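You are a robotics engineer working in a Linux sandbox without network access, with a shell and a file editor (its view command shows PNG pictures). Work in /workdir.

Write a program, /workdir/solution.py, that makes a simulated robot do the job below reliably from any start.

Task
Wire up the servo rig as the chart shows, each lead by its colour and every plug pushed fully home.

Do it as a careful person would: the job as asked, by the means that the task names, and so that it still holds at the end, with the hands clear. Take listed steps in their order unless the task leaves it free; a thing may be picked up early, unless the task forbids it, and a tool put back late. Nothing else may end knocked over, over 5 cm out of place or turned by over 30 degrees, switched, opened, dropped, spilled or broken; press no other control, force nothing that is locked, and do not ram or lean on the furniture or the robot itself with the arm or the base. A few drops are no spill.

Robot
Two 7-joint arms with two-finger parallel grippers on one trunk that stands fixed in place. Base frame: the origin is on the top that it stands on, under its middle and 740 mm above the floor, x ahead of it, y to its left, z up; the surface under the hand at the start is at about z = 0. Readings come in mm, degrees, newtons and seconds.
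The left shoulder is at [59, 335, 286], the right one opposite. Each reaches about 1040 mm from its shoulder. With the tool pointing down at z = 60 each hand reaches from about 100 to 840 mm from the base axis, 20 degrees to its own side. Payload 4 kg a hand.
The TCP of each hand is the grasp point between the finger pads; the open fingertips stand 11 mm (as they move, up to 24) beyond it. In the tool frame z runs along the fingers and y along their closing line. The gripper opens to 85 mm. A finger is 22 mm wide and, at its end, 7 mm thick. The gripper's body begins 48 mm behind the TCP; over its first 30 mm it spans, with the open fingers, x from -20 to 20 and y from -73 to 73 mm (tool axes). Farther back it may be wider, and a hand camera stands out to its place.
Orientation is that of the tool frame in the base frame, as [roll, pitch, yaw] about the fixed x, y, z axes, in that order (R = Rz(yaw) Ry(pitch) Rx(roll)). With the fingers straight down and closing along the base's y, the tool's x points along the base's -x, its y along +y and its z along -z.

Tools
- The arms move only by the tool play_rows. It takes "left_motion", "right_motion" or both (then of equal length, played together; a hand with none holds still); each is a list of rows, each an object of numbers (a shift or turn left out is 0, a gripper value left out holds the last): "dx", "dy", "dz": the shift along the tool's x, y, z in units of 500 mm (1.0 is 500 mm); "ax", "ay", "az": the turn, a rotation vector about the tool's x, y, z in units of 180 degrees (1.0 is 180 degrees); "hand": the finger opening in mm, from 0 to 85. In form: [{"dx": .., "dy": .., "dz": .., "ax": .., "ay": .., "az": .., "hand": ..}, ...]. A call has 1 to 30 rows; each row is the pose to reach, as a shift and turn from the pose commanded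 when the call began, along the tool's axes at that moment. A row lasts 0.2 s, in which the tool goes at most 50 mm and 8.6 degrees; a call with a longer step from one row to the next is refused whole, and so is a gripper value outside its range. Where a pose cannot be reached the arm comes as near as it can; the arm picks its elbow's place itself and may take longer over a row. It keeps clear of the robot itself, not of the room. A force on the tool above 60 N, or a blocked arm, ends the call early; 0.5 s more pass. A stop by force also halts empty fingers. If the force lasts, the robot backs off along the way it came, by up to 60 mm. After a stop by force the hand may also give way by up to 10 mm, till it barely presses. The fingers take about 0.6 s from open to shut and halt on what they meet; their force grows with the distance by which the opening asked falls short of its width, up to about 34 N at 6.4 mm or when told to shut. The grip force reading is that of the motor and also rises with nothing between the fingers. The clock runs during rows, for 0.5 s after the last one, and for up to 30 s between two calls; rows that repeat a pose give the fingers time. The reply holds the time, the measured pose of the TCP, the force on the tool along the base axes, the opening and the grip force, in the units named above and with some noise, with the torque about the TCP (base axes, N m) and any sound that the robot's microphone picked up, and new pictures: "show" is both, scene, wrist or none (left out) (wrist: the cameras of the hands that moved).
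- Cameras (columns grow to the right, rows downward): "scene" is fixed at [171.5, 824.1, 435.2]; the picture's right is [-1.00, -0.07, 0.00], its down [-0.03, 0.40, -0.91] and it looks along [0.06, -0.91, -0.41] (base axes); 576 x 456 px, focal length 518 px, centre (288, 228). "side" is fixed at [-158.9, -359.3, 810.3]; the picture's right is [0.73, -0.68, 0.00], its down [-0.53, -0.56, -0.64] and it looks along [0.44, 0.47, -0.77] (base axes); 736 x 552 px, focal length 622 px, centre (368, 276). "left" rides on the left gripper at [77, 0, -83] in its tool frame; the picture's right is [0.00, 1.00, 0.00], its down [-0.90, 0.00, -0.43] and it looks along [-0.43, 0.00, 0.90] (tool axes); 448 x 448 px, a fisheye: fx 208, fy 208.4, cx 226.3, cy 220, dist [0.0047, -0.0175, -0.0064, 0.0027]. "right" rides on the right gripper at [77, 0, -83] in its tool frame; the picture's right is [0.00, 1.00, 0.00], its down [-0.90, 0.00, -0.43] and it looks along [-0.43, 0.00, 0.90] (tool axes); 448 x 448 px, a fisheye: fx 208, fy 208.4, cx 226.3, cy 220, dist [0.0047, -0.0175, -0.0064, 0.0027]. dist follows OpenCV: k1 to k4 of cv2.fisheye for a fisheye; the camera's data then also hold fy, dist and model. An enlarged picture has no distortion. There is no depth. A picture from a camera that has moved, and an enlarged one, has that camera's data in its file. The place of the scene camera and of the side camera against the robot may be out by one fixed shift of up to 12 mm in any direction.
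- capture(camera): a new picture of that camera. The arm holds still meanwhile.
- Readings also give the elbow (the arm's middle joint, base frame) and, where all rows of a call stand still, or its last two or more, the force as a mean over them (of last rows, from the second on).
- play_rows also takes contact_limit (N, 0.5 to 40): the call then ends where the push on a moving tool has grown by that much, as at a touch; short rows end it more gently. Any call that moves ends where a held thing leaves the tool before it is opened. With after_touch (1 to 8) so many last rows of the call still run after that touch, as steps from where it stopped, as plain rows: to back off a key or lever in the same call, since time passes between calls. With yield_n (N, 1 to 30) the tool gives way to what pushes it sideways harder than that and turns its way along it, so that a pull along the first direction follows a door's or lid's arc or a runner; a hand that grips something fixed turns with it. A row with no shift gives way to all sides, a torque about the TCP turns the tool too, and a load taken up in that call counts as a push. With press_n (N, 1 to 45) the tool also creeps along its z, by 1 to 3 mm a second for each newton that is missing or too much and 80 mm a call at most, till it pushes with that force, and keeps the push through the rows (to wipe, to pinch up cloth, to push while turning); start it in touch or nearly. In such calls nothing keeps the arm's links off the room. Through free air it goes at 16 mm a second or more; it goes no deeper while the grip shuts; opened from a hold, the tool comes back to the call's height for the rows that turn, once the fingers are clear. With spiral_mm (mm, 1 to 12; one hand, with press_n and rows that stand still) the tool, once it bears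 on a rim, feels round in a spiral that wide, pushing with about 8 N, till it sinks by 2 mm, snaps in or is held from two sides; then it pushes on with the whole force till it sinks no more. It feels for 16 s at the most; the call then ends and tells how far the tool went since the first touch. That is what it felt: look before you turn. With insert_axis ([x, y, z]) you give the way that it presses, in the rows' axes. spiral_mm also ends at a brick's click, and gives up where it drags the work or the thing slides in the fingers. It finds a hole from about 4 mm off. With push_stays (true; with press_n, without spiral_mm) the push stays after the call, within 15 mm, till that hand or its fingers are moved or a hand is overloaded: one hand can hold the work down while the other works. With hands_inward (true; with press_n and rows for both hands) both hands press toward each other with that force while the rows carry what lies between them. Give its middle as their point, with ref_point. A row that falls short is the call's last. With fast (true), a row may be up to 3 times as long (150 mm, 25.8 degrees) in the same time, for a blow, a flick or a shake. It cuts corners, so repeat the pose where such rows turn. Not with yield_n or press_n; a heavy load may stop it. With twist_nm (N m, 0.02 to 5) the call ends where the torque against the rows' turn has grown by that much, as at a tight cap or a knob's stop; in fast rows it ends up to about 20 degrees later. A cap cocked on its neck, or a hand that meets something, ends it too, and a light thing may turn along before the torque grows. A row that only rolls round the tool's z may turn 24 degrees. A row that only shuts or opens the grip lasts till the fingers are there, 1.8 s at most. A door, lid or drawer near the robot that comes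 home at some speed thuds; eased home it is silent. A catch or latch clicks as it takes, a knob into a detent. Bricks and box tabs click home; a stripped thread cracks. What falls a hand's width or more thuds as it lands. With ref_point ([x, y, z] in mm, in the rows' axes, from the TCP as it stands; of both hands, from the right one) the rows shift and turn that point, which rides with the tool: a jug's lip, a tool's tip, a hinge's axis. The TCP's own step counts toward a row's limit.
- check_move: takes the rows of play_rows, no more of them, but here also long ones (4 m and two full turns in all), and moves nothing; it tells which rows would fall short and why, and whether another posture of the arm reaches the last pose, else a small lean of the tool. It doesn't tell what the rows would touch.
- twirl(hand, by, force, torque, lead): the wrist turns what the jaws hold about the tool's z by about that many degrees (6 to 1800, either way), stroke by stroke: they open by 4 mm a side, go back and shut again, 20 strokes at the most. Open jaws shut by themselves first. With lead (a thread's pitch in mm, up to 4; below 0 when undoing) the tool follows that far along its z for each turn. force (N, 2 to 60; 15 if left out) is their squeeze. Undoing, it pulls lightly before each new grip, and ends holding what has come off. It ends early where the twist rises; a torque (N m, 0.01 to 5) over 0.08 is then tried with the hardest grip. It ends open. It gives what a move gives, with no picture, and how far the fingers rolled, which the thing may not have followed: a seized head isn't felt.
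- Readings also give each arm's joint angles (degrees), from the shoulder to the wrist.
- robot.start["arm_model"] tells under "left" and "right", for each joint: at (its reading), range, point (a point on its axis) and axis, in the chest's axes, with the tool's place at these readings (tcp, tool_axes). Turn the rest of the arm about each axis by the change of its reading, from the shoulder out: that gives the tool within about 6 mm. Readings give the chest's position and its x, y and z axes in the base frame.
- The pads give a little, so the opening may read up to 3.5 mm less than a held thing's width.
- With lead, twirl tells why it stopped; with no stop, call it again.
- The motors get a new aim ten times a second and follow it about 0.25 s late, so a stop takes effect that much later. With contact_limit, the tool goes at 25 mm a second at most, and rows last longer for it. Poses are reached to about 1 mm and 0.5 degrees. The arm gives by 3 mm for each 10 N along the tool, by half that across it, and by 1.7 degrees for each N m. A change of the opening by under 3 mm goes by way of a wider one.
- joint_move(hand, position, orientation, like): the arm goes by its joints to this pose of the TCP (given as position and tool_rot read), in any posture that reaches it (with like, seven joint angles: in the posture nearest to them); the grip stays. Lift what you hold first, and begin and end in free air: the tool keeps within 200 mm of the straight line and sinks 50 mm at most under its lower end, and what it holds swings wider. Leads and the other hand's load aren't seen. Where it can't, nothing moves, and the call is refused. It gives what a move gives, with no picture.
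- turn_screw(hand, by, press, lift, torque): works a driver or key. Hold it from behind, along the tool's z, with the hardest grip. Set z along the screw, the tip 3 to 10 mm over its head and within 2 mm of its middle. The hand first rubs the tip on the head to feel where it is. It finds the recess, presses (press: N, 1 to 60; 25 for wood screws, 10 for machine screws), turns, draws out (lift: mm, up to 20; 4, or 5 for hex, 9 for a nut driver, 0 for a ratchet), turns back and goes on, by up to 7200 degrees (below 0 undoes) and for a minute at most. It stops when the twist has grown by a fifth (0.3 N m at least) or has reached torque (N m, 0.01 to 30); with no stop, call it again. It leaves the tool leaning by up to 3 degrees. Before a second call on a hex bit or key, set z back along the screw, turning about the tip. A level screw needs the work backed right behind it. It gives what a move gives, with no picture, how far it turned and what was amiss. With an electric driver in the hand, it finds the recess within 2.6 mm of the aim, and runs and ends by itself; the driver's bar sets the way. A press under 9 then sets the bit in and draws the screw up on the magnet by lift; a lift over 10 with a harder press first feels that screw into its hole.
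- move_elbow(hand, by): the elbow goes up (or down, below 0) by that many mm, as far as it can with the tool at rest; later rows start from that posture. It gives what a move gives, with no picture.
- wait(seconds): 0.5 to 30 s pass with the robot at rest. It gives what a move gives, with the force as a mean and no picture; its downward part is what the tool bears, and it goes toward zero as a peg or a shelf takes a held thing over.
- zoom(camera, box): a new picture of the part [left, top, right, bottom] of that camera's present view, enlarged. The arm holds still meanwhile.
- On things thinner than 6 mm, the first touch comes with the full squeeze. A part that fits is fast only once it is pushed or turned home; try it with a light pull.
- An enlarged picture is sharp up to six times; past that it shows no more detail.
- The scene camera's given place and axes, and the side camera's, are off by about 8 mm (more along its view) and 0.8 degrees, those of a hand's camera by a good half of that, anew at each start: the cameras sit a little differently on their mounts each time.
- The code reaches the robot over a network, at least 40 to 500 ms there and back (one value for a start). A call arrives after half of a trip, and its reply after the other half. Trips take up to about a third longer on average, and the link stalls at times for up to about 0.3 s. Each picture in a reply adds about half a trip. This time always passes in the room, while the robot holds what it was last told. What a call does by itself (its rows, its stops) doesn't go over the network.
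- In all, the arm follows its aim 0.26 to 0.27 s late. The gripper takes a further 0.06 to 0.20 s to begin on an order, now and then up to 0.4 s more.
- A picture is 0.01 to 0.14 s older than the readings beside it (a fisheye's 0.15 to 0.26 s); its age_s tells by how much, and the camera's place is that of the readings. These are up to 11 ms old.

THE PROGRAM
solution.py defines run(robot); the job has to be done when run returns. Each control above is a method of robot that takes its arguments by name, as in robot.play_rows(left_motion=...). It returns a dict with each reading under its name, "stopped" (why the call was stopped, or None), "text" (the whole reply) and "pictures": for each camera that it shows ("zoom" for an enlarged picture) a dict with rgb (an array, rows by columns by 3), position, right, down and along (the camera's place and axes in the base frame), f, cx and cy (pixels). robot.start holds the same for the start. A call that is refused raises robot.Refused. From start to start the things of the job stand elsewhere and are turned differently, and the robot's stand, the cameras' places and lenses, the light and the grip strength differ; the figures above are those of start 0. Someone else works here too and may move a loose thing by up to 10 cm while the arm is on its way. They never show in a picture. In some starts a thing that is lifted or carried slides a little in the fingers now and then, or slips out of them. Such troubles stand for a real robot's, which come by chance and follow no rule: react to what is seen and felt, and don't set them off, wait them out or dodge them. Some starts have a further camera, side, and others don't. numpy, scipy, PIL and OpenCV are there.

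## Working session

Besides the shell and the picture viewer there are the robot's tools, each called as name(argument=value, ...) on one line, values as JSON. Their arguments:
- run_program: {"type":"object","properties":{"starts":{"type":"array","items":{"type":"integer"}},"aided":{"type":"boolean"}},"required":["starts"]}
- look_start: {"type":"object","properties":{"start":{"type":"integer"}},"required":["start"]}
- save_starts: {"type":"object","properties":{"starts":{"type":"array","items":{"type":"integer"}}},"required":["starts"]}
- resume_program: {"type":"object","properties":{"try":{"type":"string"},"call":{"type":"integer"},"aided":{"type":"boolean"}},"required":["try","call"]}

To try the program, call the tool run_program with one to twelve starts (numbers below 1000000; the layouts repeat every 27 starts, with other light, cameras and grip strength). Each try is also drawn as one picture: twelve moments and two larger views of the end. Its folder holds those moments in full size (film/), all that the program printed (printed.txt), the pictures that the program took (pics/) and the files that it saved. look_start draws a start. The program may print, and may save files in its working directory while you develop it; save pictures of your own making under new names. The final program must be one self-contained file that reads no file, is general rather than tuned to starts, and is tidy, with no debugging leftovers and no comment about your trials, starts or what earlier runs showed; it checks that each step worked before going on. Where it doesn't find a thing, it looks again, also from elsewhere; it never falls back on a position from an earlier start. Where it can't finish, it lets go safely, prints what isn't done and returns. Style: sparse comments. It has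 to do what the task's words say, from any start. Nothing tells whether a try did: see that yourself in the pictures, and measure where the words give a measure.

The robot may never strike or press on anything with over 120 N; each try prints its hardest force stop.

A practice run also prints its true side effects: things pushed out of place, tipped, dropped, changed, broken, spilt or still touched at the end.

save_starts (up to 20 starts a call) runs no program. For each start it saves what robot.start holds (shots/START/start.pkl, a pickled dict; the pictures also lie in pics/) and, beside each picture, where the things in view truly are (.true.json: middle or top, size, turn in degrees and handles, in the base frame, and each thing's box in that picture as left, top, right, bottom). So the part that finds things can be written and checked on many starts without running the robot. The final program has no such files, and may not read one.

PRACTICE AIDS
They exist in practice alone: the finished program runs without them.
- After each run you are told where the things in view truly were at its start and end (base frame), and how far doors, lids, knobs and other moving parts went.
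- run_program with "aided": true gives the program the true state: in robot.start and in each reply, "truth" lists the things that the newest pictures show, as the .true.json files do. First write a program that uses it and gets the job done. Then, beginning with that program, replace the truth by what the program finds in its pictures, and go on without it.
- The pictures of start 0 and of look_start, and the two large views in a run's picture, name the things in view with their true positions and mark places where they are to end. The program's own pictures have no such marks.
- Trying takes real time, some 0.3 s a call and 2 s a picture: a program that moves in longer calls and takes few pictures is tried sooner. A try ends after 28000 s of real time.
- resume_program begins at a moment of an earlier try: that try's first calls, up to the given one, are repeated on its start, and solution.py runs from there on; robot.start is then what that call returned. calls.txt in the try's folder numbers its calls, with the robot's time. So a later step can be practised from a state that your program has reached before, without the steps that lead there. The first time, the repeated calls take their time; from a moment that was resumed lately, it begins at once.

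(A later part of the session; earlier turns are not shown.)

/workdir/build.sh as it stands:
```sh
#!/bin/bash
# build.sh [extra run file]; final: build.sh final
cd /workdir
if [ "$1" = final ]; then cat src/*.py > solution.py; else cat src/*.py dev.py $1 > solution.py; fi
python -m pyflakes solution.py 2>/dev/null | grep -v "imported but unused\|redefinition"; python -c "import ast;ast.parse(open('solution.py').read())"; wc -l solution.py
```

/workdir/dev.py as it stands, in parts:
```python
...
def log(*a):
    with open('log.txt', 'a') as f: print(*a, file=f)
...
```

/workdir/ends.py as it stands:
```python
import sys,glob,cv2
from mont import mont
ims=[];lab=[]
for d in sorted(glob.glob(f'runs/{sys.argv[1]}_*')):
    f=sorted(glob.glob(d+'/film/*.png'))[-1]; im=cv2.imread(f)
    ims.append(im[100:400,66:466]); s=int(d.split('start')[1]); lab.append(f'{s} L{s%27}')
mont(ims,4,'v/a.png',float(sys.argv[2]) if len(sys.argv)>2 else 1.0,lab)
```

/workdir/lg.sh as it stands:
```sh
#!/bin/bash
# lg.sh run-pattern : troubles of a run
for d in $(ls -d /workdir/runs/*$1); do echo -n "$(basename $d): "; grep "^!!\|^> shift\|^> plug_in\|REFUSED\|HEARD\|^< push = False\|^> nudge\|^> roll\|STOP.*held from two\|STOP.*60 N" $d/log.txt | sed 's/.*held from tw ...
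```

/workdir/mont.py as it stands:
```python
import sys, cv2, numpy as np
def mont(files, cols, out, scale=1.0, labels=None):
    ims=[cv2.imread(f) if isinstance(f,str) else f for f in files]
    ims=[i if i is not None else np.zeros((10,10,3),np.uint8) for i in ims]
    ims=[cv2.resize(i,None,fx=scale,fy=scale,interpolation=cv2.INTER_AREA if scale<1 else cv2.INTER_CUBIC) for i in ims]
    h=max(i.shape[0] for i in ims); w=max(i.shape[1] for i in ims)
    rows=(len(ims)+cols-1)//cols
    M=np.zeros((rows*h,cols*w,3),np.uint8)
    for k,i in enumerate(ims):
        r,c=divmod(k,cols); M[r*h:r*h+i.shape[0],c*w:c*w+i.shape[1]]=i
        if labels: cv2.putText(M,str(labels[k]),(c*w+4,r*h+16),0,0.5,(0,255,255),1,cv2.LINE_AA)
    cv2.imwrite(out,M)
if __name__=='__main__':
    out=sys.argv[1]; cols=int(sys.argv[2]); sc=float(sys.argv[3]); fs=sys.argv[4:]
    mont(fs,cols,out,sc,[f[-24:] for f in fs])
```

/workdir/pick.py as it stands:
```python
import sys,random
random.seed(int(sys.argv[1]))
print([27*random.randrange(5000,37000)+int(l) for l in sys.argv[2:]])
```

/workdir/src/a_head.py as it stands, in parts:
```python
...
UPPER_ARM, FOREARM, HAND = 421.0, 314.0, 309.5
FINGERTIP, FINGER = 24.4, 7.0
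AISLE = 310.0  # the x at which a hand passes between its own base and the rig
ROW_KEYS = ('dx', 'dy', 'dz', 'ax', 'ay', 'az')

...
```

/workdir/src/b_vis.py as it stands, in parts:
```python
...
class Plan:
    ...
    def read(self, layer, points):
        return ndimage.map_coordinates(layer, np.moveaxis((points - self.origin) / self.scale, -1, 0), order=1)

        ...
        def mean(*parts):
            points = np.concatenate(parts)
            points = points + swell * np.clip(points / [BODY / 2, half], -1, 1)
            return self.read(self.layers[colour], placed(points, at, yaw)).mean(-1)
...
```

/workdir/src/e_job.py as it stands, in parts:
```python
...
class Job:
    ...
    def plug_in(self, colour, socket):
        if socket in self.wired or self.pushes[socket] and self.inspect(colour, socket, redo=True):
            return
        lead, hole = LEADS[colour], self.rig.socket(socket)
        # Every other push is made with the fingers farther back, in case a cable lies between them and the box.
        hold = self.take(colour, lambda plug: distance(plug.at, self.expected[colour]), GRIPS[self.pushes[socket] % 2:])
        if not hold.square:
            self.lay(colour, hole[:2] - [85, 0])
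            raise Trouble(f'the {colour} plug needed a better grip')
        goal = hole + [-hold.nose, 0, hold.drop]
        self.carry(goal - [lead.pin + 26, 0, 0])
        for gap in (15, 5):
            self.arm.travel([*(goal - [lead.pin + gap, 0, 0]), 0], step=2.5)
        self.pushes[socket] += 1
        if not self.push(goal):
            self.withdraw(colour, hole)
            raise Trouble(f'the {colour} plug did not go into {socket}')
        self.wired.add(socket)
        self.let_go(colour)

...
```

run_program(starts=[343827,403338,226272,773077,485421,558673,272125,214724,193854,152545,490316,621078])

```text
start 343827: the program ran to its end; ended at 705 s after 322 calls; force stops 0; side effects: none; picture: runs/035_start343827/film.png
truly, at the start (base frame, mm): red lead middle [200.0, -307.0, 5.0]; red plug middle [188.0, -166.0, 7.0], turned -8.0 degrees; red plug middle [235.0, -158.0, 7.0], turned -15.0 degrees; yellow lead middle [179.0, 70.0, 3.0]; yellow plug middle [175.0, -81.0, 7.0], turned -173.0 degrees; yellow plug middle [218.0, -75.0, 7.0], turned -173.0 degrees; green lead middle [230.0, -274.0, 3.0]; green plug middle [333.0, -137.0, 7.0], turned -58.0 degrees; green plug middle [354.0, -140.0, 7.0], turned -33.0 degrees; blue lead middle [384.0, 99.0, 3.0]; blue plug middle [314.0, -32.0, 7.0], turned 160.0 degrees; blue plug middle [355.0, -47.0, 7.0], turned 160.0 degrees; wiring chart middle [630.0, -124.0, 161.0], turned -88.0 degrees; purple t-shirt middle [617.0, 450.0, 345.0]
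truly, at the end (base frame, mm): red lead middle [290.0, 100.0, 10.0]; red plug middle [431.0, 140.0, 30.0], turned -90.0 degrees; red plug middle [431.0, 30.0, 30.0], turned -90.0 degrees; yellow lead middle [295.0, -171.0, 9.0]; yellow plug middle [434.0, -260.0, 30.0], turned -90.0 degrees; yellow plug middle [433.0, -60.0, 30.0], turned -90.0 degrees; green lead middle [287.0, 91.0, 16.0]; green plug middle [433.0, -105.0, 30.0], turned -90.0 degrees; green plug middle [433.0, 250.0, 30.0], turned 64.0 degrees; blue lead middle [296.0, -268.0, 9.0]; blue plug middle [431.0, -375.0, 30.0], turned -90.0 degrees; blue plug middle [431.0, -150.0, 30.0], turned -90.0 degrees
All eight plugs are home.

start 403338: the program ran to its end; ended at 638 s after 341 calls; force stops 0; side effects: none; picture: runs/035_start403338/film.png
truly, at the start (base frame, mm): red lead middle [265.0, -351.0, 3.0]; red plug middle [241.0, -204.0, 7.0], turned 1.0 degrees; red plug middle [285.0, -204.0, 7.0], turned 1.0 degrees; yellow lead middle [275.0, 34.0, 3.0]; yellow plug middle [209.0, -94.0, 7.0], turned 149.0 degrees; yellow plug middle [246.0, -117.0, 7.0], turned 149.0 degrees; green lead middle [318.0, -275.0, 3.0]; green plug middle [309.0, -96.0, 7.0], turned -38.0 degrees; green plug middle [344.0, -123.0, 7.0], turned -38.0 degrees; blue lead middle [355.0, 168.0, 3.0]; blue plug middle [340.0, 21.0, 7.0], turned -177.0 degrees; blue plug middle [383.0, 23.0, 7.0], turned -177.0 degrees; wiring chart middle [631.0, -61.0, 161.0], turned -91.0 degrees; purple t-shirt middle [618.0, 450.0, 345.0]
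truly, at the end (base frame, mm): red lead middle [289.0, 80.0, 10.0]; red plug middle [431.0, 140.0, 30.0], turned -90.0 degrees; red plug middle [431.0, 30.0, 30.0], turned -90.0 degrees; yellow lead middle [297.0, -182.0, 9.0]; yellow plug middle [433.0, -260.0, 30.0], turned -90.0 degrees; yellow plug middle [433.0, -60.0, 30.0], turned -90.0 degrees; green lead middle [291.0, 50.0, 11.0]; green plug middle [433.0, 250.0, 30.0], turned 179.0 degrees; green plug middle [433.0, -105.0, 30.0], turned -90.0 degrees; blue lead middle [296.0, -271.0, 10.0]; blue plug middle [431.0, -375.0, 30.0], turned -90.0 degrees; blue plug middle [431.0, -150.0, 30.0], turned -90.0 degrees
truly, parts that move: light switch rocker turns from -7 (shut) to 7 (open) degrees: 7 at the start, 7 to 7 on the way, 7 at the end
All eight plugs are home.

start 226272: the program ran to its end; ended at 722 s after 329 calls; force stops 0; side effects: none; picture: runs/035_start226272/film.png
truly, at the start (base frame, mm): red lead middle [265.0, -351.0, 3.0]; red plug middle [241.0, -204.0, 7.0], turned 1.0 degrees; red plug middle [285.0, -204.0, 7.0], turned 1.0 degrees; yellow lead middle [275.0, 34.0, 3.0]; yellow plug middle [209.0, -94.0, 7.0], turned 149.0 degrees; yellow plug middle [246.0, -117.0, 7.0], turned 149.0 degrees; green lead middle [318.0, -275.0, 3.0]; green plug middle [309.0, -96.0, 7.0], turned -38.0 degrees; green plug middle [344.0, -123.0, 7.0], turned -38.0 degrees; blue lead middle [355.0, 168.0, 3.0]; blue plug middle [340.0, 21.0, 7.0], turned -177.0 degrees; blue plug middle [383.0, 23.0, 7.0], turned -177.0 degrees; wiring chart middle [631.0, -60.0, 161.0], turned -91.0 degrees; light switch rocker middle [734.0, -550.0, 403.0], turned to 7.0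 degrees (shut -7.0, open 7.0); purple t-shirt middle [617.0, 450.0, 345.0]
truly, at the end (base frame, mm): red lead middle [289.0, 81.0, 10.0]; red plug middle [431.0, 140.0, 30.0], turned -90.0 degrees; red plug middle [431.0, 30.0, 30.0], turned -90.0 degrees; yellow lead middle [297.0, -182.0, 10.0]; yellow plug middle [433.0, -260.0, 30.0], turned -90.0 degrees; yellow plug middle [433.0, -60.0, 30.0], turned -90.0 degrees; green lead middle [289.0, 52.0, 11.0]; green plug middle [433.0, 250.0, 30.0], turned -66.0 degrees; green plug middle [433.0, -105.0, 30.0], turned -90.0 degrees; blue lead middle [296.0, -271.0, 10.0]; blue plug middle [431.0, -375.0, 30.0], turned -90.0 degrees; blue plug middle [431.0, -150.0, 30.0], turned -90.0 degrees
truly, parts that move: light switch rocker turns from -7 (shut) to 7 (open) degrees: 7 at the start, 7 to 7 on the way, 7 at the end
All eight plugs are home.

start 773077: the program ran to its end; ended at 582 s after 286 calls; force stops 0; side effects: none; picture: runs/035_start773077/film.png
truly, at the start (base frame, mm): red lead middle [217.0, -225.0, 4.0]; red plug middle [207.0, -74.0, 7.0], turned -2.0 degrees; red plug middle [249.0, -84.0, 7.0], turned -10.0 degrees; yellow lead middle [279.0, 300.0, 3.0]; yellow plug middle [232.0, 157.0, 7.0], turned 170.0 degrees; yellow plug middle [275.0, 149.0, 7.0], turned 170.0 degrees; green lead middle [275.0, -261.0, 3.0]; green plug middle [299.0, -83.0, 7.0], turned -13.0 degrees; green plug middle [342.0, -92.0, 7.0], turned -14.0 degrees; blue lead middle [324.0, 230.0, 3.0]; blue plug middle [282.0, 84.0, 7.0], turned -172.0 degrees; blue plug middle [326.0, 90.0, 7.0], turned -172.0 degrees; wiring chart middle [629.0, 28.0, 161.0], turned -89.0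 degrees; purple t-shirt middle [618.0, 550.0, 345.0]
truly, at the end (base frame, mm): red lead middle [289.0, 178.0, 9.0]; red plug middle [431.0, 240.0, 30.0], turned -90.0 degrees; red plug middle [431.0, 130.0, 30.0], turned -90.0 degrees; yellow lead middle [294.0, -70.0, 10.0]; yellow plug middle [433.0, -160.0, 30.0], turned -90.0 degrees; yellow plug middle [434.0, 40.0, 30.0], turned -90.0 degrees; green lead middle [310.0, 203.0, 9.0]; green plug middle [434.0, 350.0, 30.0], turned 90.0 degrees; green plug middle [433.0, -5.0, 30.0], turned 90.0 degrees; blue lead middle [296.0, -154.0, 9.0]; blue plug middle [431.0, -275.0, 30.0], turned -90.0 degrees; blue plug middle [431.0, -50.0, 30.0], turned -90.0 degrees; purple t-shirt middle [618.0, 550.0, 345.0]
truly, parts that move: light switch rocker turns from -7 (shut) to 7 (open) degrees: 7 at the start, 7 to 7 on the way, 7 at the end
All eight plugs are home.

start 485421: the program ran to its end; ended at 643 s after 313 calls; force stops 0; side effects: none; picture: runs/035_start485421/film.png
truly, at the start (base frame, mm): red lead middle [248.0, -244.0, 3.0]; red plug middle [214.0, -99.0, 7.0], turned 4.0 degrees; red plug middle [258.0, -96.0, 7.0], turned 4.0 degrees; yellow lead middle [218.0, 231.0, 3.0]; yellow plug middle [223.0, 80.0, 7.0], turned -170.0 degrees; yellow plug middle [266.0, 88.0, 7.0], turned -170.0 degrees; green lead middle [406.0, -370.0, 3.0]; green plug middle [349.0, -199.0, 7.0], turned 11.0 degrees; green plug middle [392.0, -190.0, 7.0], turned 11.0 degrees; blue lead middle [327.0, 239.0, 3.0]; blue plug middle [361.0, 94.0, 7.0], turned -158.0 degrees; blue plug middle [402.0, 110.0, 7.0], turned -158.0 degrees; wiring chart middle [627.0, -47.0, 161.0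], turned -89.0 degrees; light switch rocker middle [734.0, -550.0, 403.0], turned to 7.0 degrees (shut -7.0, open 7.0); purple t-shirt middle [618.0, 450.0, 345.0]
truly, at the end (base frame, mm): red lead middle [289.0, 80.0, 9.0]; red plug middle [431.0, 140.0, 30.0], turned -90.0 degrees; red plug middle [431.0, 30.0, 30.0], turned -90.0 degrees; yellow lead middle [295.0, -172.0, 9.0]; yellow plug middle [433.0, -260.0, 30.0], turned -90.0 degrees; yellow plug middle [433.0, -60.0, 30.0], turned -90.0 degrees; green lead middle [281.0, 77.0, 8.0]; green plug middle [433.0, 250.0, 30.0], turned -90.0 degrees; green plug middle [433.0, -105.0, 30.0], turned -90.0 degrees; blue lead middle [296.0, -271.0, 10.0]; blue plug middle [431.0, -375.0, 30.0], turned -90.0 degrees; blue plug middle [431.0, -150.0, 30.0], turned -90.0 degrees
truly, parts that move: light switch rocker turns from -7 (shut) to 7 (open) degrees: 7 at the start, 7 to 7 on the way, 7 at the end
All eight plugs are home.

start 558673: the program ran to its end; ended at 631 s after 284 calls; force stops 0; side effects: none; picture: runs/035_start558673/film.png
truly, at the start (base frame, mm): red lead middle [259.0, -125.0, 3.0]; red plug middle [210.0, 16.0, 7.0], turned 12.0 degrees; red plug middle [250.0, 18.0, 7.0], turned -6.0 degrees; yellow lead middle [235.0, 301.0, 3.0]; yellow plug middle [239.0, 151.0, 7.0], turned -170.0 degrees; yellow plug middle [282.0, 158.0, 7.0], turned -170.0 degrees; green lead middle [290.0, -216.0, 3.0]; green plug middle [334.0, -46.0, 7.0], turned -24.0 degrees; green plug middle [377.0, -53.0, 7.0], turned -19.0 degrees; blue lead middle [409.0, 286.0, 3.0]; blue plug middle [359.0, 157.0, 7.0], turned 149.0 degrees; blue plug middle [397.0, 134.0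, 7.0], turned 149.0 degrees; wiring chart middle [634.0, 97.0, 161.0], turned -91.0 degrees; purple t-shirt middle [617.0, 550.0, 345.0]; light switch rocker middle [734.0, -450.0, 403.0], turned to 7.0 degrees (shut -7.0, open 7.0)
truly, at the end (base frame, mm): red lead middle [289.0, 182.0, 8.0]; red plug middle [431.0, 240.0, 30.0], turned -90.0 degrees; red plug middle [431.0, 130.0, 30.0], turned -90.0 degrees; yellow lead middle [294.0, -72.0, 10.0]; yellow plug middle [433.0, -160.0, 30.0], turned -90.0 degrees; yellow plug middle [433.0, 40.0, 30.0], turned -90.0 degrees; green lead middle [281.0, 180.0, 8.0]; green plug middle [433.0, 350.0, 30.0], turned -90.0 degrees; green plug middle [433.0, -5.0, 30.0], turned -90.0 degrees; blue lead middle [298.0, -181.0, 9.0]; blue plug middle [431.0, -275.0, 30.0], turned -90.0 degrees; blue plug middle [431.0, -50.0, 30.0], turned -90.0 degrees
truly, parts that move: light switch rocker turns from -7 (shut) to 7 (open) degrees: 7 at the start, 7 to 7 on the way, 7 at the end
All eight plugs are home.

start 272125: the program ran to its end; ended at 563 s after 292 calls; force stops 0; side effects: none; picture: runs/035_start272125/film.png
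truly, at the start (base frame, mm): red lead middle [233.0, -113.0, 4.0]; red plug middle [162.0, 18.0, 7.0], turned 19.0 degrees; red plug middle [204.0, 32.0, 7.0], turned 19.0 degrees; yellow lead middle [273.0, 372.0, 4.0]; yellow plug middle [248.0, 224.0, 7.0], turned 178.0 degrees; yellow plug middle [291.0, 222.0, 7.0], turned -178.0 degrees; green lead middle [283.0, -209.0, 3.0]; green plug middle [361.0, -51.0, 7.0], turned -30.0 degrees; green plug middle [400.0, -69.0, 7.0], turned -34.0 degrees; blue lead middle [335.0, 233.0, 3.0]; blue plug middle [364.0, 87.0, 7.0], turned -161.0 degrees; blue plug middle [405.0, 102.0, 7.0], turned -161.0 degrees; purple t-shirt middle [617.0, 550.0, 345.0]; wiring chart middle [642.0, 40.0, 161.0], turned -90.0 degrees
truly, at the end (base frame, mm): red lead middle [289.0, 183.0, 9.0]; red plug middle [431.0, 240.0, 30.0], turned -90.0 degrees; red plug middle [431.0, 130.0, 30.0], turned -90.0 degrees; yellow lead middle [294.0, -69.0, 9.0]; yellow plug middle [433.0, -160.0, 30.0], turned -90.0 degrees; yellow plug middle [433.0, 40.0, 30.0], turned -90.0 degrees; green lead middle [281.0, 182.0, 8.0]; green plug middle [433.0, 350.0, 30.0], turned -90.0 degrees; green plug middle [433.0, -5.0, 30.0], turned -90.0 degrees; blue lead middle [296.0, -169.0, 11.0]; blue plug middle [431.0, -275.0, 30.0], turned -90.0 degrees; blue plug middle [431.0, -50.0, 30.0], turned -90.0 degrees; purple t-shirt middle [617.0, 550.0, 345.0]
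All eight plugs are home.

start 214724: the program ran to its end; ended at 691 s after 300 calls; force stops 0; side effects: none; picture: runs/035_start214724/film.png
truly, at the start (base frame, mm): red lead middle [204.0, -246.0, 3.0]; red plug middle [250.0, -105.0, 7.0], turned -27.0 degrees; red plug middle [289.0, -125.0, 7.0], turned -27.0 degrees; yellow lead middle [302.0, 319.0, 4.0]; yellow plug middle [216.0, 185.0, 7.0], turned 153.0 degrees; yellow plug middle [271.0, 179.0, 7.0], turned 150.0 degrees; green lead middle [370.0, -177.0, 3.0]; green plug middle [348.0, 2.0, 7.0], turned 0.0 degrees; green plug middle [392.0, 2.0, 7.0], turned 0.0 degrees; blue lead middle [352.0, 266.0, 3.0]; blue plug middle [364.0, 118.0, 7.0], turned -169.0 degrees; blue plug middle [406.0, 128.0, 7.0], turned -168.0 degrees; purple t-shirt middle [618.0, 550.0, 345.0]; wiring chart middle [641.0, -27.0, 161.0], turned -90.0 degrees
truly, at the end (base frame, mm): red lead middle [289.0, 183.0, 9.0]; red plug middle [431.0, 240.0, 30.0], turned -90.0 degrees; red plug middle [431.0, 130.0, 30.0], turned -90.0 degrees; yellow lead middle [294.0, -65.0, 9.0]; yellow plug middle [433.0, -160.0, 30.0], turned -90.0 degrees; yellow plug middle [433.0, 40.0, 30.0], turned -90.0 degrees; green lead middle [281.0, 179.0, 8.0]; green plug middle [433.0, 350.0, 30.0], turned -90.0 degrees; green plug middle [433.0, -5.0, 30.0], turned -90.0 degrees; blue lead middle [296.0, -169.0, 11.0]; blue plug middle [431.0, -275.0, 30.0], turned -90.0 degrees; blue plug middle [431.0, -50.0, 30.0], turned -90.0 degrees; purple t-shirt middle [618.0, 550.0, 345.0]
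truly, parts that move: light switch rocker turns from -7 (shut) to 7 (open) degrees: 7 at the start, 7 to 7 on the way, 7 at the end
All eight plugs are home.

start 193854: the program ran to its end; ended at 698 s after 325 calls; force stops 0; side effects: none; picture: runs/035_start193854/film.png
truly, at the start (base frame, mm): red lead middle [215.0, -208.0, 3.0]; red plug middle [163.0, -68.0, 7.0], turned 12.0 degrees; red plug middle [206.0, -59.0, 7.0], turned 12.0 degrees; yellow lead middle [186.0, 198.0, 3.0]; yellow plug middle [186.0, 47.0, 7.0], turned -172.0 degrees; yellow plug middle [229.0, 53.0, 7.0], turned -172.0 degrees; green lead middle [338.0, -338.0, 3.0]; green plug middle [305.0, -160.0, 7.0], turned 4.0 degrees; green plug middle [349.0, -157.0, 7.0], turned 4.0 degrees; blue lead middle [301.0, 206.0, 3.0]; blue plug middle [290.0, 57.0, 7.0], turned -176.0 degrees; blue plug middle [334.0, 61.0, 7.0], turned -175.0 degrees; wiring chart middle [587.0, -17.0, 161.0], turned -89.0 degrees; purple t-shirt middle [568.0, 500.0, 345.0]
truly, at the end (base frame, mm): red lead middle [239.0, 131.0, 9.0]; red plug middle [381.0, 190.0, 30.0], turned -90.0 degrees; red plug middle [381.0, 80.0, 30.0], turned -90.0 degrees; yellow lead middle [245.0, -121.0, 9.0]; yellow plug middle [383.0, -210.0, 30.0], turned -90.0 degrees; yellow plug middle [383.0, -10.0, 30.0], turned -90.0 degrees; green lead middle [231.0, 129.0, 8.0]; green plug middle [383.0, 300.0, 30.0], turned -90.0 degrees; green plug middle [383.0, -55.0, 30.0], turned -90.0 degrees; blue lead middle [245.0, -216.0, 9.0]; blue plug middle [381.0, -325.0, 30.0], turned -91.0 degrees; blue plug middle [381.0, -100.0, 29.0], turned -90.0 degrees; purple t-shirt middle [568.0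, 500.0, 345.0]
All eight plugs are home.

start 152545: the program ran to its end; ended at 575 s after 284 calls; force stops 0; side effects: none; picture: runs/035_start152545/film.png
truly, at the start (base frame, mm): red lead middle [320.0, -268.0, 3.0]; red plug middle [299.0, -121.0, 7.0], turned -1.0 degrees; red plug middle [344.0, -122.0, 7.0], turned -2.0 degrees; yellow lead middle [195.0, 137.0, 3.0]; yellow plug middle [197.0, -14.0, 7.0], turned -171.0 degrees; yellow plug middle [240.0, -7.0, 7.0], turned -171.0 degrees; green lead middle [282.0, -179.0, 4.0]; green plug middle [300.0, -3.0, 7.0], turned -5.0 degrees; green plug middle [330.0, -3.0, 7.0], turned -9.0 degrees; blue lead middle [367.0, 250.0, 3.0]; blue plug middle [367.0, 101.0, 7.0], turned -172.0 degrees; blue plug middle [411.0, 107.0, 7.0], turned -172.0 degrees; wiring chart middle [642.0, 40.0, 161.0], turned -90.0 degrees; purple t-shirt middle [617.0, 550.0, 345.0]
truly, at the end (base frame, mm): red lead middle [289.0, 183.0, 8.0]; red plug middle [431.0, 240.0, 29.0], turned -90.0 degrees; red plug middle [431.0, 130.0, 30.0], turned -90.0 degrees; yellow lead middle [294.0, -70.0, 10.0]; yellow plug middle [433.0, -160.0, 30.0], turned -90.0 degrees; yellow plug middle [433.0, 40.0, 30.0], turned -90.0 degrees; green lead middle [281.0, 183.0, 8.0]; green plug middle [433.0, 350.0, 30.0], turned -90.0 degrees; green plug middle [433.0, -5.0, 30.0], turned -90.0 degrees; blue lead middle [296.0, -168.0, 9.0]; blue plug middle [431.0, -275.0, 30.0], turned -90.0 degrees; blue plug middle [431.0, -50.0, 30.0], turned -90.0 degrees; purple t-shirt middle [617.0, 550.0, 345.0]
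All eight plugs are home.

start 490316: the program ran to its end; ended at 670 s after 300 calls; force stops 0; side effects: none; picture: runs/035_start490316/film.png
truly, at the start (base frame, mm): red lead middle [282.0, -160.0, 3.0]; red plug middle [237.0, -19.0, 7.0], turned 10.0 degrees; red plug middle [280.0, -11.0, 7.0], turned 10.0 degrees; yellow lead middle [316.0, 294.0, 3.0]; yellow plug middle [298.0, 144.0, 7.0], turned -178.0 degrees; yellow plug middle [342.0, 146.0, 7.0], turned -178.0 degrees; green lead middle [349.0, -321.0, 3.0]; green plug middle [325.0, -142.0, 7.0], turned 2.0 degrees; green plug middle [369.0, -142.0, 7.0], turned 0.0 degrees; blue lead middle [381.0, 152.0, 6.0]; blue plug middle [338.0, 11.0, 7.0], turned 175.0 degrees; blue plug middle [382.0, 7.0, 7.0], turned 175.0 degrees; purple t-shirt middle [617.0, 500.0, 345.0]; wiring chart middle [636.0, -20.0, 161.0], turned -89.0 degrees
truly, at the end (base frame, mm): red lead middle [289.0, 131.0, 8.0]; red plug middle [431.0, 190.0, 30.0], turned -90.0 degrees; red plug middle [431.0, 80.0, 30.0], turned -90.0 degrees; yellow lead middle [295.0, -121.0, 9.0]; yellow plug middle [434.0, -210.0, 30.0], turned -90.0 degrees; yellow plug middle [433.0, -10.0, 30.0], turned -90.0 degrees; green lead middle [281.0, 132.0, 8.0]; green plug middle [433.0, 300.0, 30.0], turned -90.0 degrees; green plug middle [433.0, -55.0, 30.0], turned -90.0 degrees; blue lead middle [295.0, -218.0, 10.0]; blue plug middle [431.0, -325.0, 30.0], turned -90.0 degrees; blue plug middle [431.0, -100.0, 30.0], turned -90.0 degrees; purple t-shirt middle [617.0, 500.0, 345.0]
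All eight plugs are home.

start 621078: the program ran to its end; ended at 569 s after 300 calls; force stops 0; side effects: none; picture: runs/035_start621078/film.png
truly, at the start (base frame, mm): red lead middle [314.0, -94.0, 3.0]; red plug middle [325.0, 45.0, 7.0], turned 4.0 degrees; red plug middle [369.0, 48.0, 7.0], turned 4.0 degrees; yellow lead middle [252.0, 382.0, 3.0]; yellow plug middle [256.0, 232.0, 7.0], turned -170.0 degrees; yellow plug middle [300.0, 239.0, 7.0], turned -170.0 degrees; green lead middle [372.0, -305.0, 2.0]; green plug middle [353.0, -146.0, 7.0], turned 29.0 degrees; green plug middle [392.0, -125.0, 7.0], turned 29.0 degrees; blue lead middle [386.0, 303.0, 3.0]; blue plug middle [371.0, 155.0, 7.0], turned -178.0 degrees; blue plug middle [415.0, 157.0, 7.0], turned -178.0 degrees; wiring chart middle [633.0, 71.0, 161.0], turned -88.0 degrees; purple t-shirt middle [617.0, 550.0, 345.0]
truly, at the end (base frame, mm): red lead middle [290.0, 202.0, 9.0]; red plug middle [431.0, 240.0, 30.0], turned -90.0 degrees; red plug middle [431.0, 130.0, 30.0], turned -90.0 degrees; yellow lead middle [295.0, -75.0, 10.0]; yellow plug middle [433.0, -160.0, 30.0], turned -90.0 degrees; yellow plug middle [433.0, 40.0, 30.0], turned -90.0 degrees; green lead middle [283.0, 192.0, 9.0]; green plug middle [433.0, 350.0, 30.0], turned -90.0 degrees; green plug middle [433.0, -5.0, 30.0], turned -90.0 degrees; blue lead middle [296.0, -171.0, 9.0]; blue plug middle [431.0, -275.0, 30.0], turned -90.0 degrees; blue plug middle [431.0, -50.0, 30.0], turned -90.0 degrees; purple t-shirt middle [617.0, 550.0, 345.0]
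All eight plugs are home.
```

```bash
cd /workdir && ./lg.sh '035_*'; python ends.py 035; grep -h "^< standout" runs/035_*/log.txt | awk '{print $4}' | sort -g | tr '\n' ' '
```

```text
035_start152545: +JOYSTICK spiral | 
035_start193854: +JOYSTICK spiral |  < push = False |  !! plug_in the yellow plug did not go into JOYSTICK | +POWER !! plug_in the red plug needed a better grip | 
035_start214724: +JOYSTICK spiral | +POWER !! plug_in the red plug needed a better grip | 
035_start226272: +JOYSTICK spiral | +STICK spiral | +SERVO !! plug_in the green plug needed a better grip | +SERVO spiral | +POWER !! plug_in the red plug needed a better grip | 
035_start272125: +SERVO spiral | 
035_start343827: ~green  > nudge green [ 329.4 -142.7] -71.50 [-28.5  -9.5] |  !! nudge there was no room to grip the green plug | +POWER !! plug_in the red plug needed a better grip | 
035_start403338: +JOYSTICK spiral | +SERVO !! plug_in the green plug needed a better grip | +POWER !! plug_in the red plug needed a better grip | 
035_start485421: +SERVO !! plug_in the green plug needed a better grip | +POWER !! plug_in the red plug needed a better grip | 
035_start490316: +POWER !! plug_in the red plug needed a better grip | 
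035_start558673: +MOTOR spiral | 
035_start621078: +SERVO spiral | +POWER !! plug_in the red plug needed a better grip | 
035_start773077: +JOYSTICK spiral | 
-0.75 -0.69 -0.63 -0.50 -0.50 -0.44 -0.44 -0.44 -0.38 -0.38 -0.38 -0.38 -0.34 -0.34 -0.26 -0.26 -0.26 -0.26 -0.25 -0.25 -0.25 -0.25 -0.19 -0.13 -0.13 -0.13 -0.13 -0.13 -0.13 -0.13 -0.13 -0.13 -0.09 -0.09 -0.09 -0.03 -0.03 -0.03 -0.01 -0.01 -0.01 0.00 0.00 0.00 0.00 0.06 0.06 0.06 0.12 0.12 0.12 0.12 0.12 0.12 0.16 0.24 0.24 0.24 0.24 0.24 0.24 0.25 0.25 0.25 0.25 0.25 0.25 0.25 0.25 0.25 0.25 0.25 0.25 0.37 0.37 0.37 0.37 0.37 0.37 0.37 0.37 0.37 0.47 0.49 0.50 0.50 0.50 0.62 0.62 0.62 0.62 0.62 0.72 0.75 0.87 0.87 0.87 0.99 0.99 1.12 1.12 1.49 inf 
```

View /workdir/v/a.png

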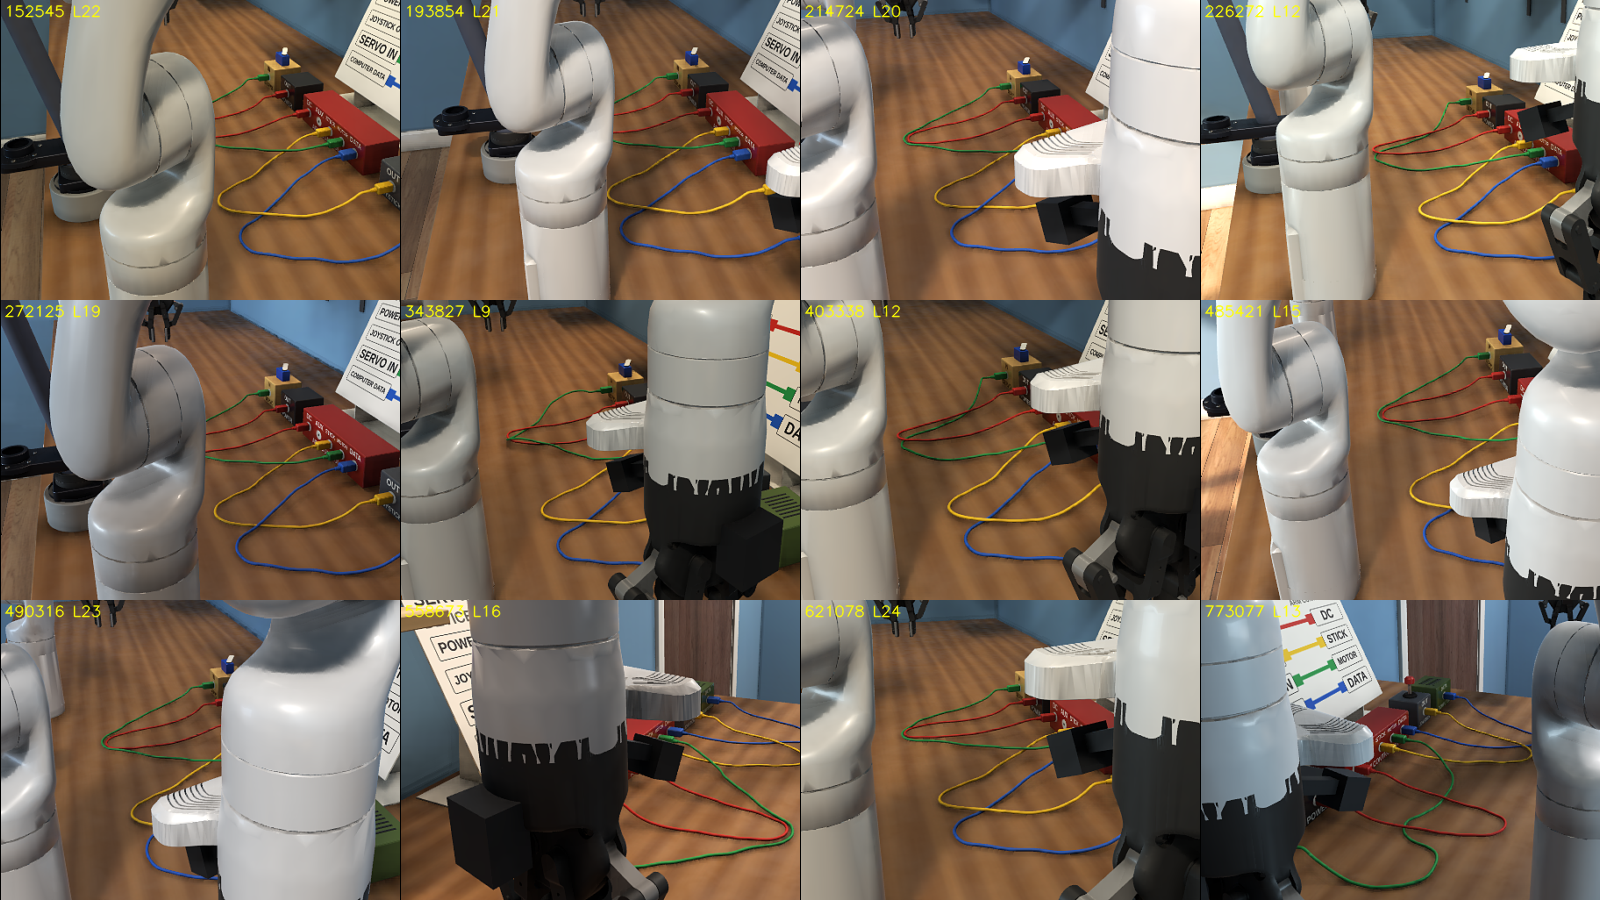

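```bash
cd /workdir && cat > tp.py <<'E'
import re,glob,sys,numpy as np
want=sys.argv[1]
for pat in sys.argv[2:]:
  for d in sorted(glob.glob(f'runs/{pat}_*')):
    L=open(d+'/log.txt').read().split('\n'); ctx=''
    for i,l in enumerate(L):
        if l.startswith('> shift') or l.startswith('> plug_in') or l.startswith('> inspect'): ctx=l
        if want not in ctx or 'plug_in' not in ctx: continue
        if l.startswith('< hover'): h=l[17:-1]; x,y=map(float,re.findall(r'[-\d.]+',h)[:2]); r=np.hypot(x-60,abs(y)-330 if y>300 else y+330)
        if l.startswith('< grasp'):
            g=l[10:]
            if 'False' in l: print(d[9:],h,f'r{r:.0f}',g)
        if l.startswith('> push'):
            goal=np.array(list(map(float,re.findall(r'[-\d.]+',l)))); out=[]
            for c in L[i+1:i+3]:
                if c.startswith('  #'):
                    v=re.findall(r'\[(.*?)\]',c); out.append(f"{(np.array(v[0].split(),float)-goal).round(1)} p{v[1].split()[1]}"+(' snap' if 'snap' in c else ''))
            print(d[9:],h,g,*out)
E
python tp.py POWER 035 | grep False; python tp.py SERVO 035 | grep False; python tp.py JOYSTICK 035 034
```

```text
start193854 (189.7,515.1/93 1.00) r226 [17.00 17.90 False]
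start214724 (171.3,530.5/101 0.99) r229 [17.00 18.10 False]
start226272 (197.3,443.8/96 1.00) r178 [17.00 20.10 False]
start343827 (192.8,450.9/97 1.00) r180 [17.00 20.00 False]
start403338 (198.1,441.5/97 1.00) r177 [17.00 20.30 False]
start485421 (204.2,446.3/95 1.00) r185 [17.00 19.90 False]
start490316 (193.4,496.7/98 1.00) r214 [17.00 18.50 False]
start621078 (175.1,536.6/114 1.00) r236 [17.00 17.60 False]
start226272 (244.0,456.1/66 0.92) r223 [17.00 18.10 False]
start403338 (240.2,453.8/62 0.88) r219 [17.00 18.20 False]
start485421 (250.4,444.4/91 0.98) r222 [17.00 18.10 False]
start152545 (380.1,-157.5/-8 0.99) [17.00 17.30 True] [-9.3  0.  -0.5] p-0. [3.2 0.3 0.9] p-3. snap
start193854 (331.3,-207.4/-11 0.99) [17.00 17.20 True] [-12.3  -0.1  -0.4] p-1. [-3.   0.5  3.5] p-1.
start214724 (382.2,-159.5/-8 0.99) [17.00 17.10 True] [-11.4   0.1  -0.3] p-1. [ 1.5 -0.3  1. ] p-3. snap
start226272 (380.0,-258.6/-12 0.98) [17.00 17.10 True] [-8.8 -0.3  0.5] p-1. [ 3.6 -0.2  1.1] p-3. snap
start272125 (379.1,-158.1/-12 0.98) [17.00 17.50 True] [2.  0.  0.1] p-0. snap
start343827 (379.8,-257.7/-9 0.98) [17.00 17.20 True] [ 2.1 -0.2  0.6] p-0. snap
start403338 (380.1,-260.4/-13 0.98) [17.00 17.20 True] [-9.5  0.  -0.2] p-1. [3.6 0.4 1. ] p-2. snap
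start485421 (381.6,-259.4/-10 1.00) [17.00 17.20 True] [2.8 0.3 0.1] p-1. snap
start490316 (381.6,-206.1/-12 0.99) [17.00 17.30 True] [2.8 0.  0. ] p-1. snap
start558673 (379.9,-159.1/-9 0.98) [17.00 17.40 True] [ 1.7 -0.2  0.3] p-1. snap
start621078 (377.2,-159.6/-12 0.98) [17.00 17.50 True] [2.6 0.4 0.4] p-1. snap
start773077 (380.2,-162.7/-10 0.98) [17.00 17.30 True] [-9.4  0.1 -0.3] p-1. [ 4.1 -0.1 -0.1] p-4. snap
start192986 (379.1,-159.3/-9 0.97) [17.00 17.30 True] [1.4 0.2 0.1] p-1. snap
start250372 (378.7,-157.4/-6 0.99) [17.00 17.20 True] [-1.5 -0.2  0.2] p-0. snap
start345531 (377.4,-259.7/-14 0.99) [17.00 17.20 True] [3.1 0.3 0.2] p-0. snap
start462298 (379.2,-161.4/-8 0.99) [17.00 17.30 True] [2.  0.3 0. ] p-0. snap
start554402 (377.6,-157.7/-8 0.98) [17.00 17.20 True] [ 2.5 -0.4  0. ] p-1. snap
start616500 (388.1,-260.4/-12 0.98) [17.00 17.20 True] [2.6 0.  0.3] p-1. snap
start648905 (334.8,-161.4/-8 0.99) [17.00 17.40 True] [ 1.7  0.2 -0.1] p-0. snap
start659338 (378.5,-259.3/-10 0.99) [17.00 17.40 True] [ 4.3 -0.3  0.2] p-1. snap
start669311 (378.3,-160.9/-9 0.98) [17.00 17.10 True] [-11.1  -0.5  -2.7] p-1. [3.  0.1 0.9] p-1. snap
start670806 (381.0,-156.6/-11 0.99) [17.00 18.40 True] [ 1.5 -0.4  0.5] p-1. snap
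start688594 (379.9,-157.8/-5 1.00) [17.00 17.30 True] [ 0.7 -0.2  0.8] p-0. snap
start945358 (378.6,-157.5/-7 0.98) [17.00 17.20 True] [ 2.3 -0.4  0. ] p-1. snap
```

```bash
cd /workdir && cat > tq.py <<'E'
import re,glob,sys,numpy as np,collections
R=collections.defaultdict(list)
for pat in sys.argv[1:]:
  for d in sorted(glob.glob(f'runs/{pat}_*')):
    if '032_start190818' in d: continue
    L=open(d+'/log.txt').read().split('\n'); ctx=''
    for i,l in enumerate(L):
        if l.startswith('> plug_in'): ctx=l.split()[3]
        if l.startswith('< grasp'): drop=float(l.split()[4])
        if l.startswith('> push'):
            goal=np.array(list(map(float,re.findall(r'[-\d.]+',l))))
            P=lambda c:np.array(re.findall(r'\[(.*?)\]',c)[0].split(),float)-goal
            R[ctx].append([*P(L[i-1]),*P(L[i+1]),drop,'snap' in L[i+1],'False' in next(k for k in L[i:] if k.startswith('< push'))])
np.set_printoptions(precision=2,suppress=True,linewidth=200)
for s,A in R.items():
    A=np.array(A); ok=A[:,7]>0
    print(s,len(A),'caught',(~ok).sum(),'failed',int(A[:,8].sum()),'| direct pre',A[ok,1:3].mean(0),'end',A[ok,3:6].mean(0),A[ok,3:6].std(0),'drop',A[ok,6].mean().round(1), '| caught pre',A[~ok,1:3].mean(0) if (~ok).any() else '','end',np.median(A[~ok,3:6],0) if (~ok).any() else '', np.sort(A[~ok,6]))
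E
python tq.py 029 032 033 034 035
```

```text
COMPUTER 59 caught 1 failed 0 | direct pre [-0.03 -0.46] end [2.09 0.   0.13] [0.82 0.25 0.3 ] drop 17.2 | caught pre [-0.5  0. ] end [-7.  -0.8 -1.2] [17.1]
JOYSTICK 60 caught 11 failed 1 | direct pre [ 0.12 -0.36] end [1.9  0.04 0.11] [1.13 0.28 0.28] drop 17.4 | caught pre [ 0.25 -1.02] end [-11.1  -0.1  -0.4] [17.1 17.1 17.1 17.1 17.2 17.2 17.3 17.3 17.3 17.3 17.4]
DATA 61 caught 2 failed 1 | direct pre [ 0.01 -0.48] end [1.97 0.14 0.09] [0.93 0.29 0.27] drop 17.3 | caught pre [-0.7  -0.65] end [-1.85 -0.2  -1.65] [17.2 18.1]
STICK 59 caught 10 failed 0 | direct pre [-0.04 -0.32] end [1.37 0.1  0.17] [1.06 0.33 0.26] drop 17.5 | caught pre [-0.09 -0.84] end [-10.85   0.05  -0.6 ] [17.2 17.2 17.2 17.2 17.3 17.3 17.3 19.5 20.2 20.3]
SERVO 61 caught 10 failed 2 | direct pre [ 0.04 -0.19] end [1.8  0.08 0.16] [1.47 0.31 0.47] drop 17.5 | caught pre [-0.02 -0.92] end [-10.6   0.2   0.2] [17.  17.  17.1 17.1 17.2 17.2 17.2 17.3 17.4 17.5]
MOTOR 62 caught 9 failed 2 | direct pre [-0.02 -0.31] end [1.79 0.05 0.19] [1.55 0.28 0.39] drop 18.0 | caught pre [ 0.24 -1.06] end [-11.2  -0.1   0. ] [17.2 17.2 17.2 17.3 17.3 17.5 19.1 19.6 20.1]
POWER 59 caught 1 failed 0 | direct pre [ 0.09 -0.29] end [1.23 0.18 0.06] [1.25 0.28 0.49] drop 17.5 | caught pre [-0.4 -0.6] end [-8.9 -0.7 -0.2] [17.4]
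DC 59 caught 1 failed 0 | direct pre [ 0.06 -0.15] end [1.32 0.14 0.19] [1.41 0.27 0.31] drop 17.7 | caught pre [-0.6 -1.6] end [-11.1  -0.3  -1.9] [17.3]
```

```bash
cd /workdir && cat >> tq.py <<'E'
for grp in (('JOYSTICK','STICK','SERVO','MOTOR'),('COMPUTER','DATA','POWER','DC')):
    A=np.concatenate([R[s] for s in grp]); A=A[A[:,6]<18.5]
    for k,nm in ((2,'z'),(1,'y')):
        e=[-9,-1.6,-1.2,-.8,-.4,0,.4,.8,1.2,9]
        print(nm,' '.join(f'{lo}..:{int((A[m,7]==0).sum())}/{m.sum()}' for lo,hi in zip(e,e[1:]) for m in [(A[:,k]>=lo)&(A[:,k]<hi)]))
E
python tq.py 029 032 033 034 035 | tail -4
```

```text
z -9..:3/4 -1.6..:8/16 -1.2..:11/26 -0.8..:5/54 -0.4..:5/49 0..:2/45 0.4..:0/17 0.8..:0/2 1.2..:0/1
y -9..:0/1 -1.6..:2/3 -1.2..:0/4 -0.8..:5/39 -0.4..:3/40 0..:13/75 0.4..:7/37 0.8..:3/12 1.2..:1/3
z -9..:0/7 -1.6..:1/15 -1.2..:1/26 -0.8..:1/51 -0.4..:1/57 0..:1/43 0.4..:0/14 0.8..:0/4 1.2..:0/5
y -9..:0/1 -1.6..:1/4 -1.2..:0/7 -0.8..:3/35 -0.4..:1/49 0..:0/76 0.4..:0/31 0.8..:0/18 1.2..:0/1
```

```bash
cd /workdir && python - <<'E'
def rep(a,b):
    global s
    assert s.count(a)==1,(a,s.count(a))
    s=s.replace(a,b)
p='src/e_job.py'; s=open(p).read()
rep("goal = hole + [-hold.nose, 0, hold.drop]","goal = hole + [-hold.nose, 0, hold.drop + SAG]")
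open(p,'w').write(s)
p='src/a_head.py'; s=open(p).read()
rep("FINGERTIP, FINGER = 24.4, 7.0\n","FINGERTIP, FINGER = 24.4, 7.0\nSAG = 0.7  # how much lower than aimed a held plug's pin arrives\n")
open(p,'w').write(s)
E
./build.sh final; python -m pyflakes solution.py; awk 'length>125{print FILENAME": "FNR": "length}' solution.py; grep -n "#" solution.py; grep -n "open(\|truth\|pickle\|import" solution.py; sed -n '/def plug_in/,/def standout/p;/def wire/,$p' solution.py; python pick.py 5 0 1 2 3 4 5 6 7 8 9 10 12
```

```text
862 solution.py
15:# The rig: sockets by their offset along the row from the controller's middle.
20:# The chart, with each lead's arm, plug width, pin length, hanging length and range of hue.
29:GRIPS = (4, 10, 17)  # how far behind its middle a plug may be held
31:# The robot.
36:SAG = 0.7  # how much lower than aimed a held plug's pin arrives
37:AISLE = 310.0  # the x at which a hand passes between its own base and the rig
116:    hue[(hue > 150) & (rgb[..., 0] > 225)] = 250  # overexposed yellow leans to green
486:    # Looking
558:    # Handling plugs
608:        # Lightly held, the plug has its nose lifted and slides up the pads until it lies flat on the table.
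671:    # Moving whole leads
710:    # Plugging in
739:        # Every other push is made with the fingers farther back, in case a cable lies between them and the box.
788:    # The whole job
830:        # The plug that was laid down first goes to the far socket; so the slack lies uncurled and clear of the boxes.
6:from collections import Counter, namedtuple
7:from contextlib import suppress
9:import cv2
10:import numpy as np
11:from scipy import ndimage
12:from scipy.optimize import least_squares, minimize
13:from scipy.spatial.transform import Rotation as Rot, Slerp
    def plug_in(self, colour, socket):
        if socket in self.wired or self.pushes[socket] and self.inspect(colour, socket, redo=True):
            return
        lead, hole = LEADS[colour], self.rig.socket(socket)
        # Every other push is made with the fingers farther back, in case a cable lies between them and the box.
        hold = self.take(colour, lambda plug: distance(plug.at, self.expected[colour]), GRIPS[self.pushes[socket] % 2:])
        if not hold.square:
            self.lay(colour, hole[:2] - [85, 0])
            raise Trouble(f'the {colour} plug needed a better grip')
        goal = hole + [-hold.nose, 0, hold.drop + SAG]
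        self.carry(goal - [lead.pin + 26, 0, 0])
        for gap in (15, 5):
            self.arm.travel([*(goal - [lead.pin + gap, 0, 0]), 0], step=2.5)
        self.pushes[socket] += 1
        if not self.push(goal):
            self.withdraw(colour, hole)
            raise Trouble(f'the {colour} plug did not go into {socket}')
        self.wired.add(socket)
        self.let_go(colour)

    def standout(self, colour, hole):
    def wire(self):
        for colour, lead in LEADS.items():
            self.expected[colour] = [250, self.rig.middle - 100 * SIDE[lead.arm]]
        left, right = ('green', 'red'), ('blue', 'yellow')
        for colour in self.attempt(self.upper_first, left) or left:
            self.attempt(self.shift, colour, self.lane(colour))
        for colour in self.attempt(self.upper_first, right) or right:
            self.attempt(self.shift, colour, self.bay(colour))
            self.attempt(self.plug_in, colour, LEADS[colour].device)
        for colour in right:
            self.expected[colour] = [self.rig.front - 100, self.rig.middle - 90]
            self.attempt(self.plug_in, colour, LEADS[colour].port)
        # The plug that was laid down first goes to the far socket; so the slack lies uncurled and clear of the boxes.
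        for colour in left:
            lead, (*landing, yaw) = LEADS[colour], self.lane(colour)[0]
            self.expected[colour] = landing - 60 * heading(yaw)
            self.attempt(self.plug_in, colour, lead.port)
            self.expected[colour] = [AISLE, self.rig.socket(lead.port)[1] + lead.hang - 100]
            self.attempt(self.plug_in, colour, lead.device)

    def open_sockets(self):
        return [(colour, socket) for colour, socket in WIRING if not self.attempt(self.inspect, colour, socket, tries=3)]

    def work(self):
        """Does the job and returns the connections that are still missing."""
        if not (self.attempt(self.prepare, tries=3) and self.attempt(self.calibrate, tries=4)):
            return WIRING
        self.wire()
        missing = self.open_sockets()
        for _ in range(2):
            if missing:
                for colour, socket in missing:
                    self.attempt(self.plug_in, colour, socket)
                missing = self.open_sockets()
        return missing


def run(robot):
    job = Job(robot)
    missing = job.work()
    job.attempt(job.arm.stow, tries=2)
    for colour, socket in missing:
        print(f'Not done: the {colour} plug is not home in {socket}.')
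    if not missing:
        print('All eight plugs are home.')
[686097, 360991, 791264, 452199, 838516, 745853, 968820, 879505, 789596, 711864, 951004, 603948]
python3.13: No module named pyflakes
```

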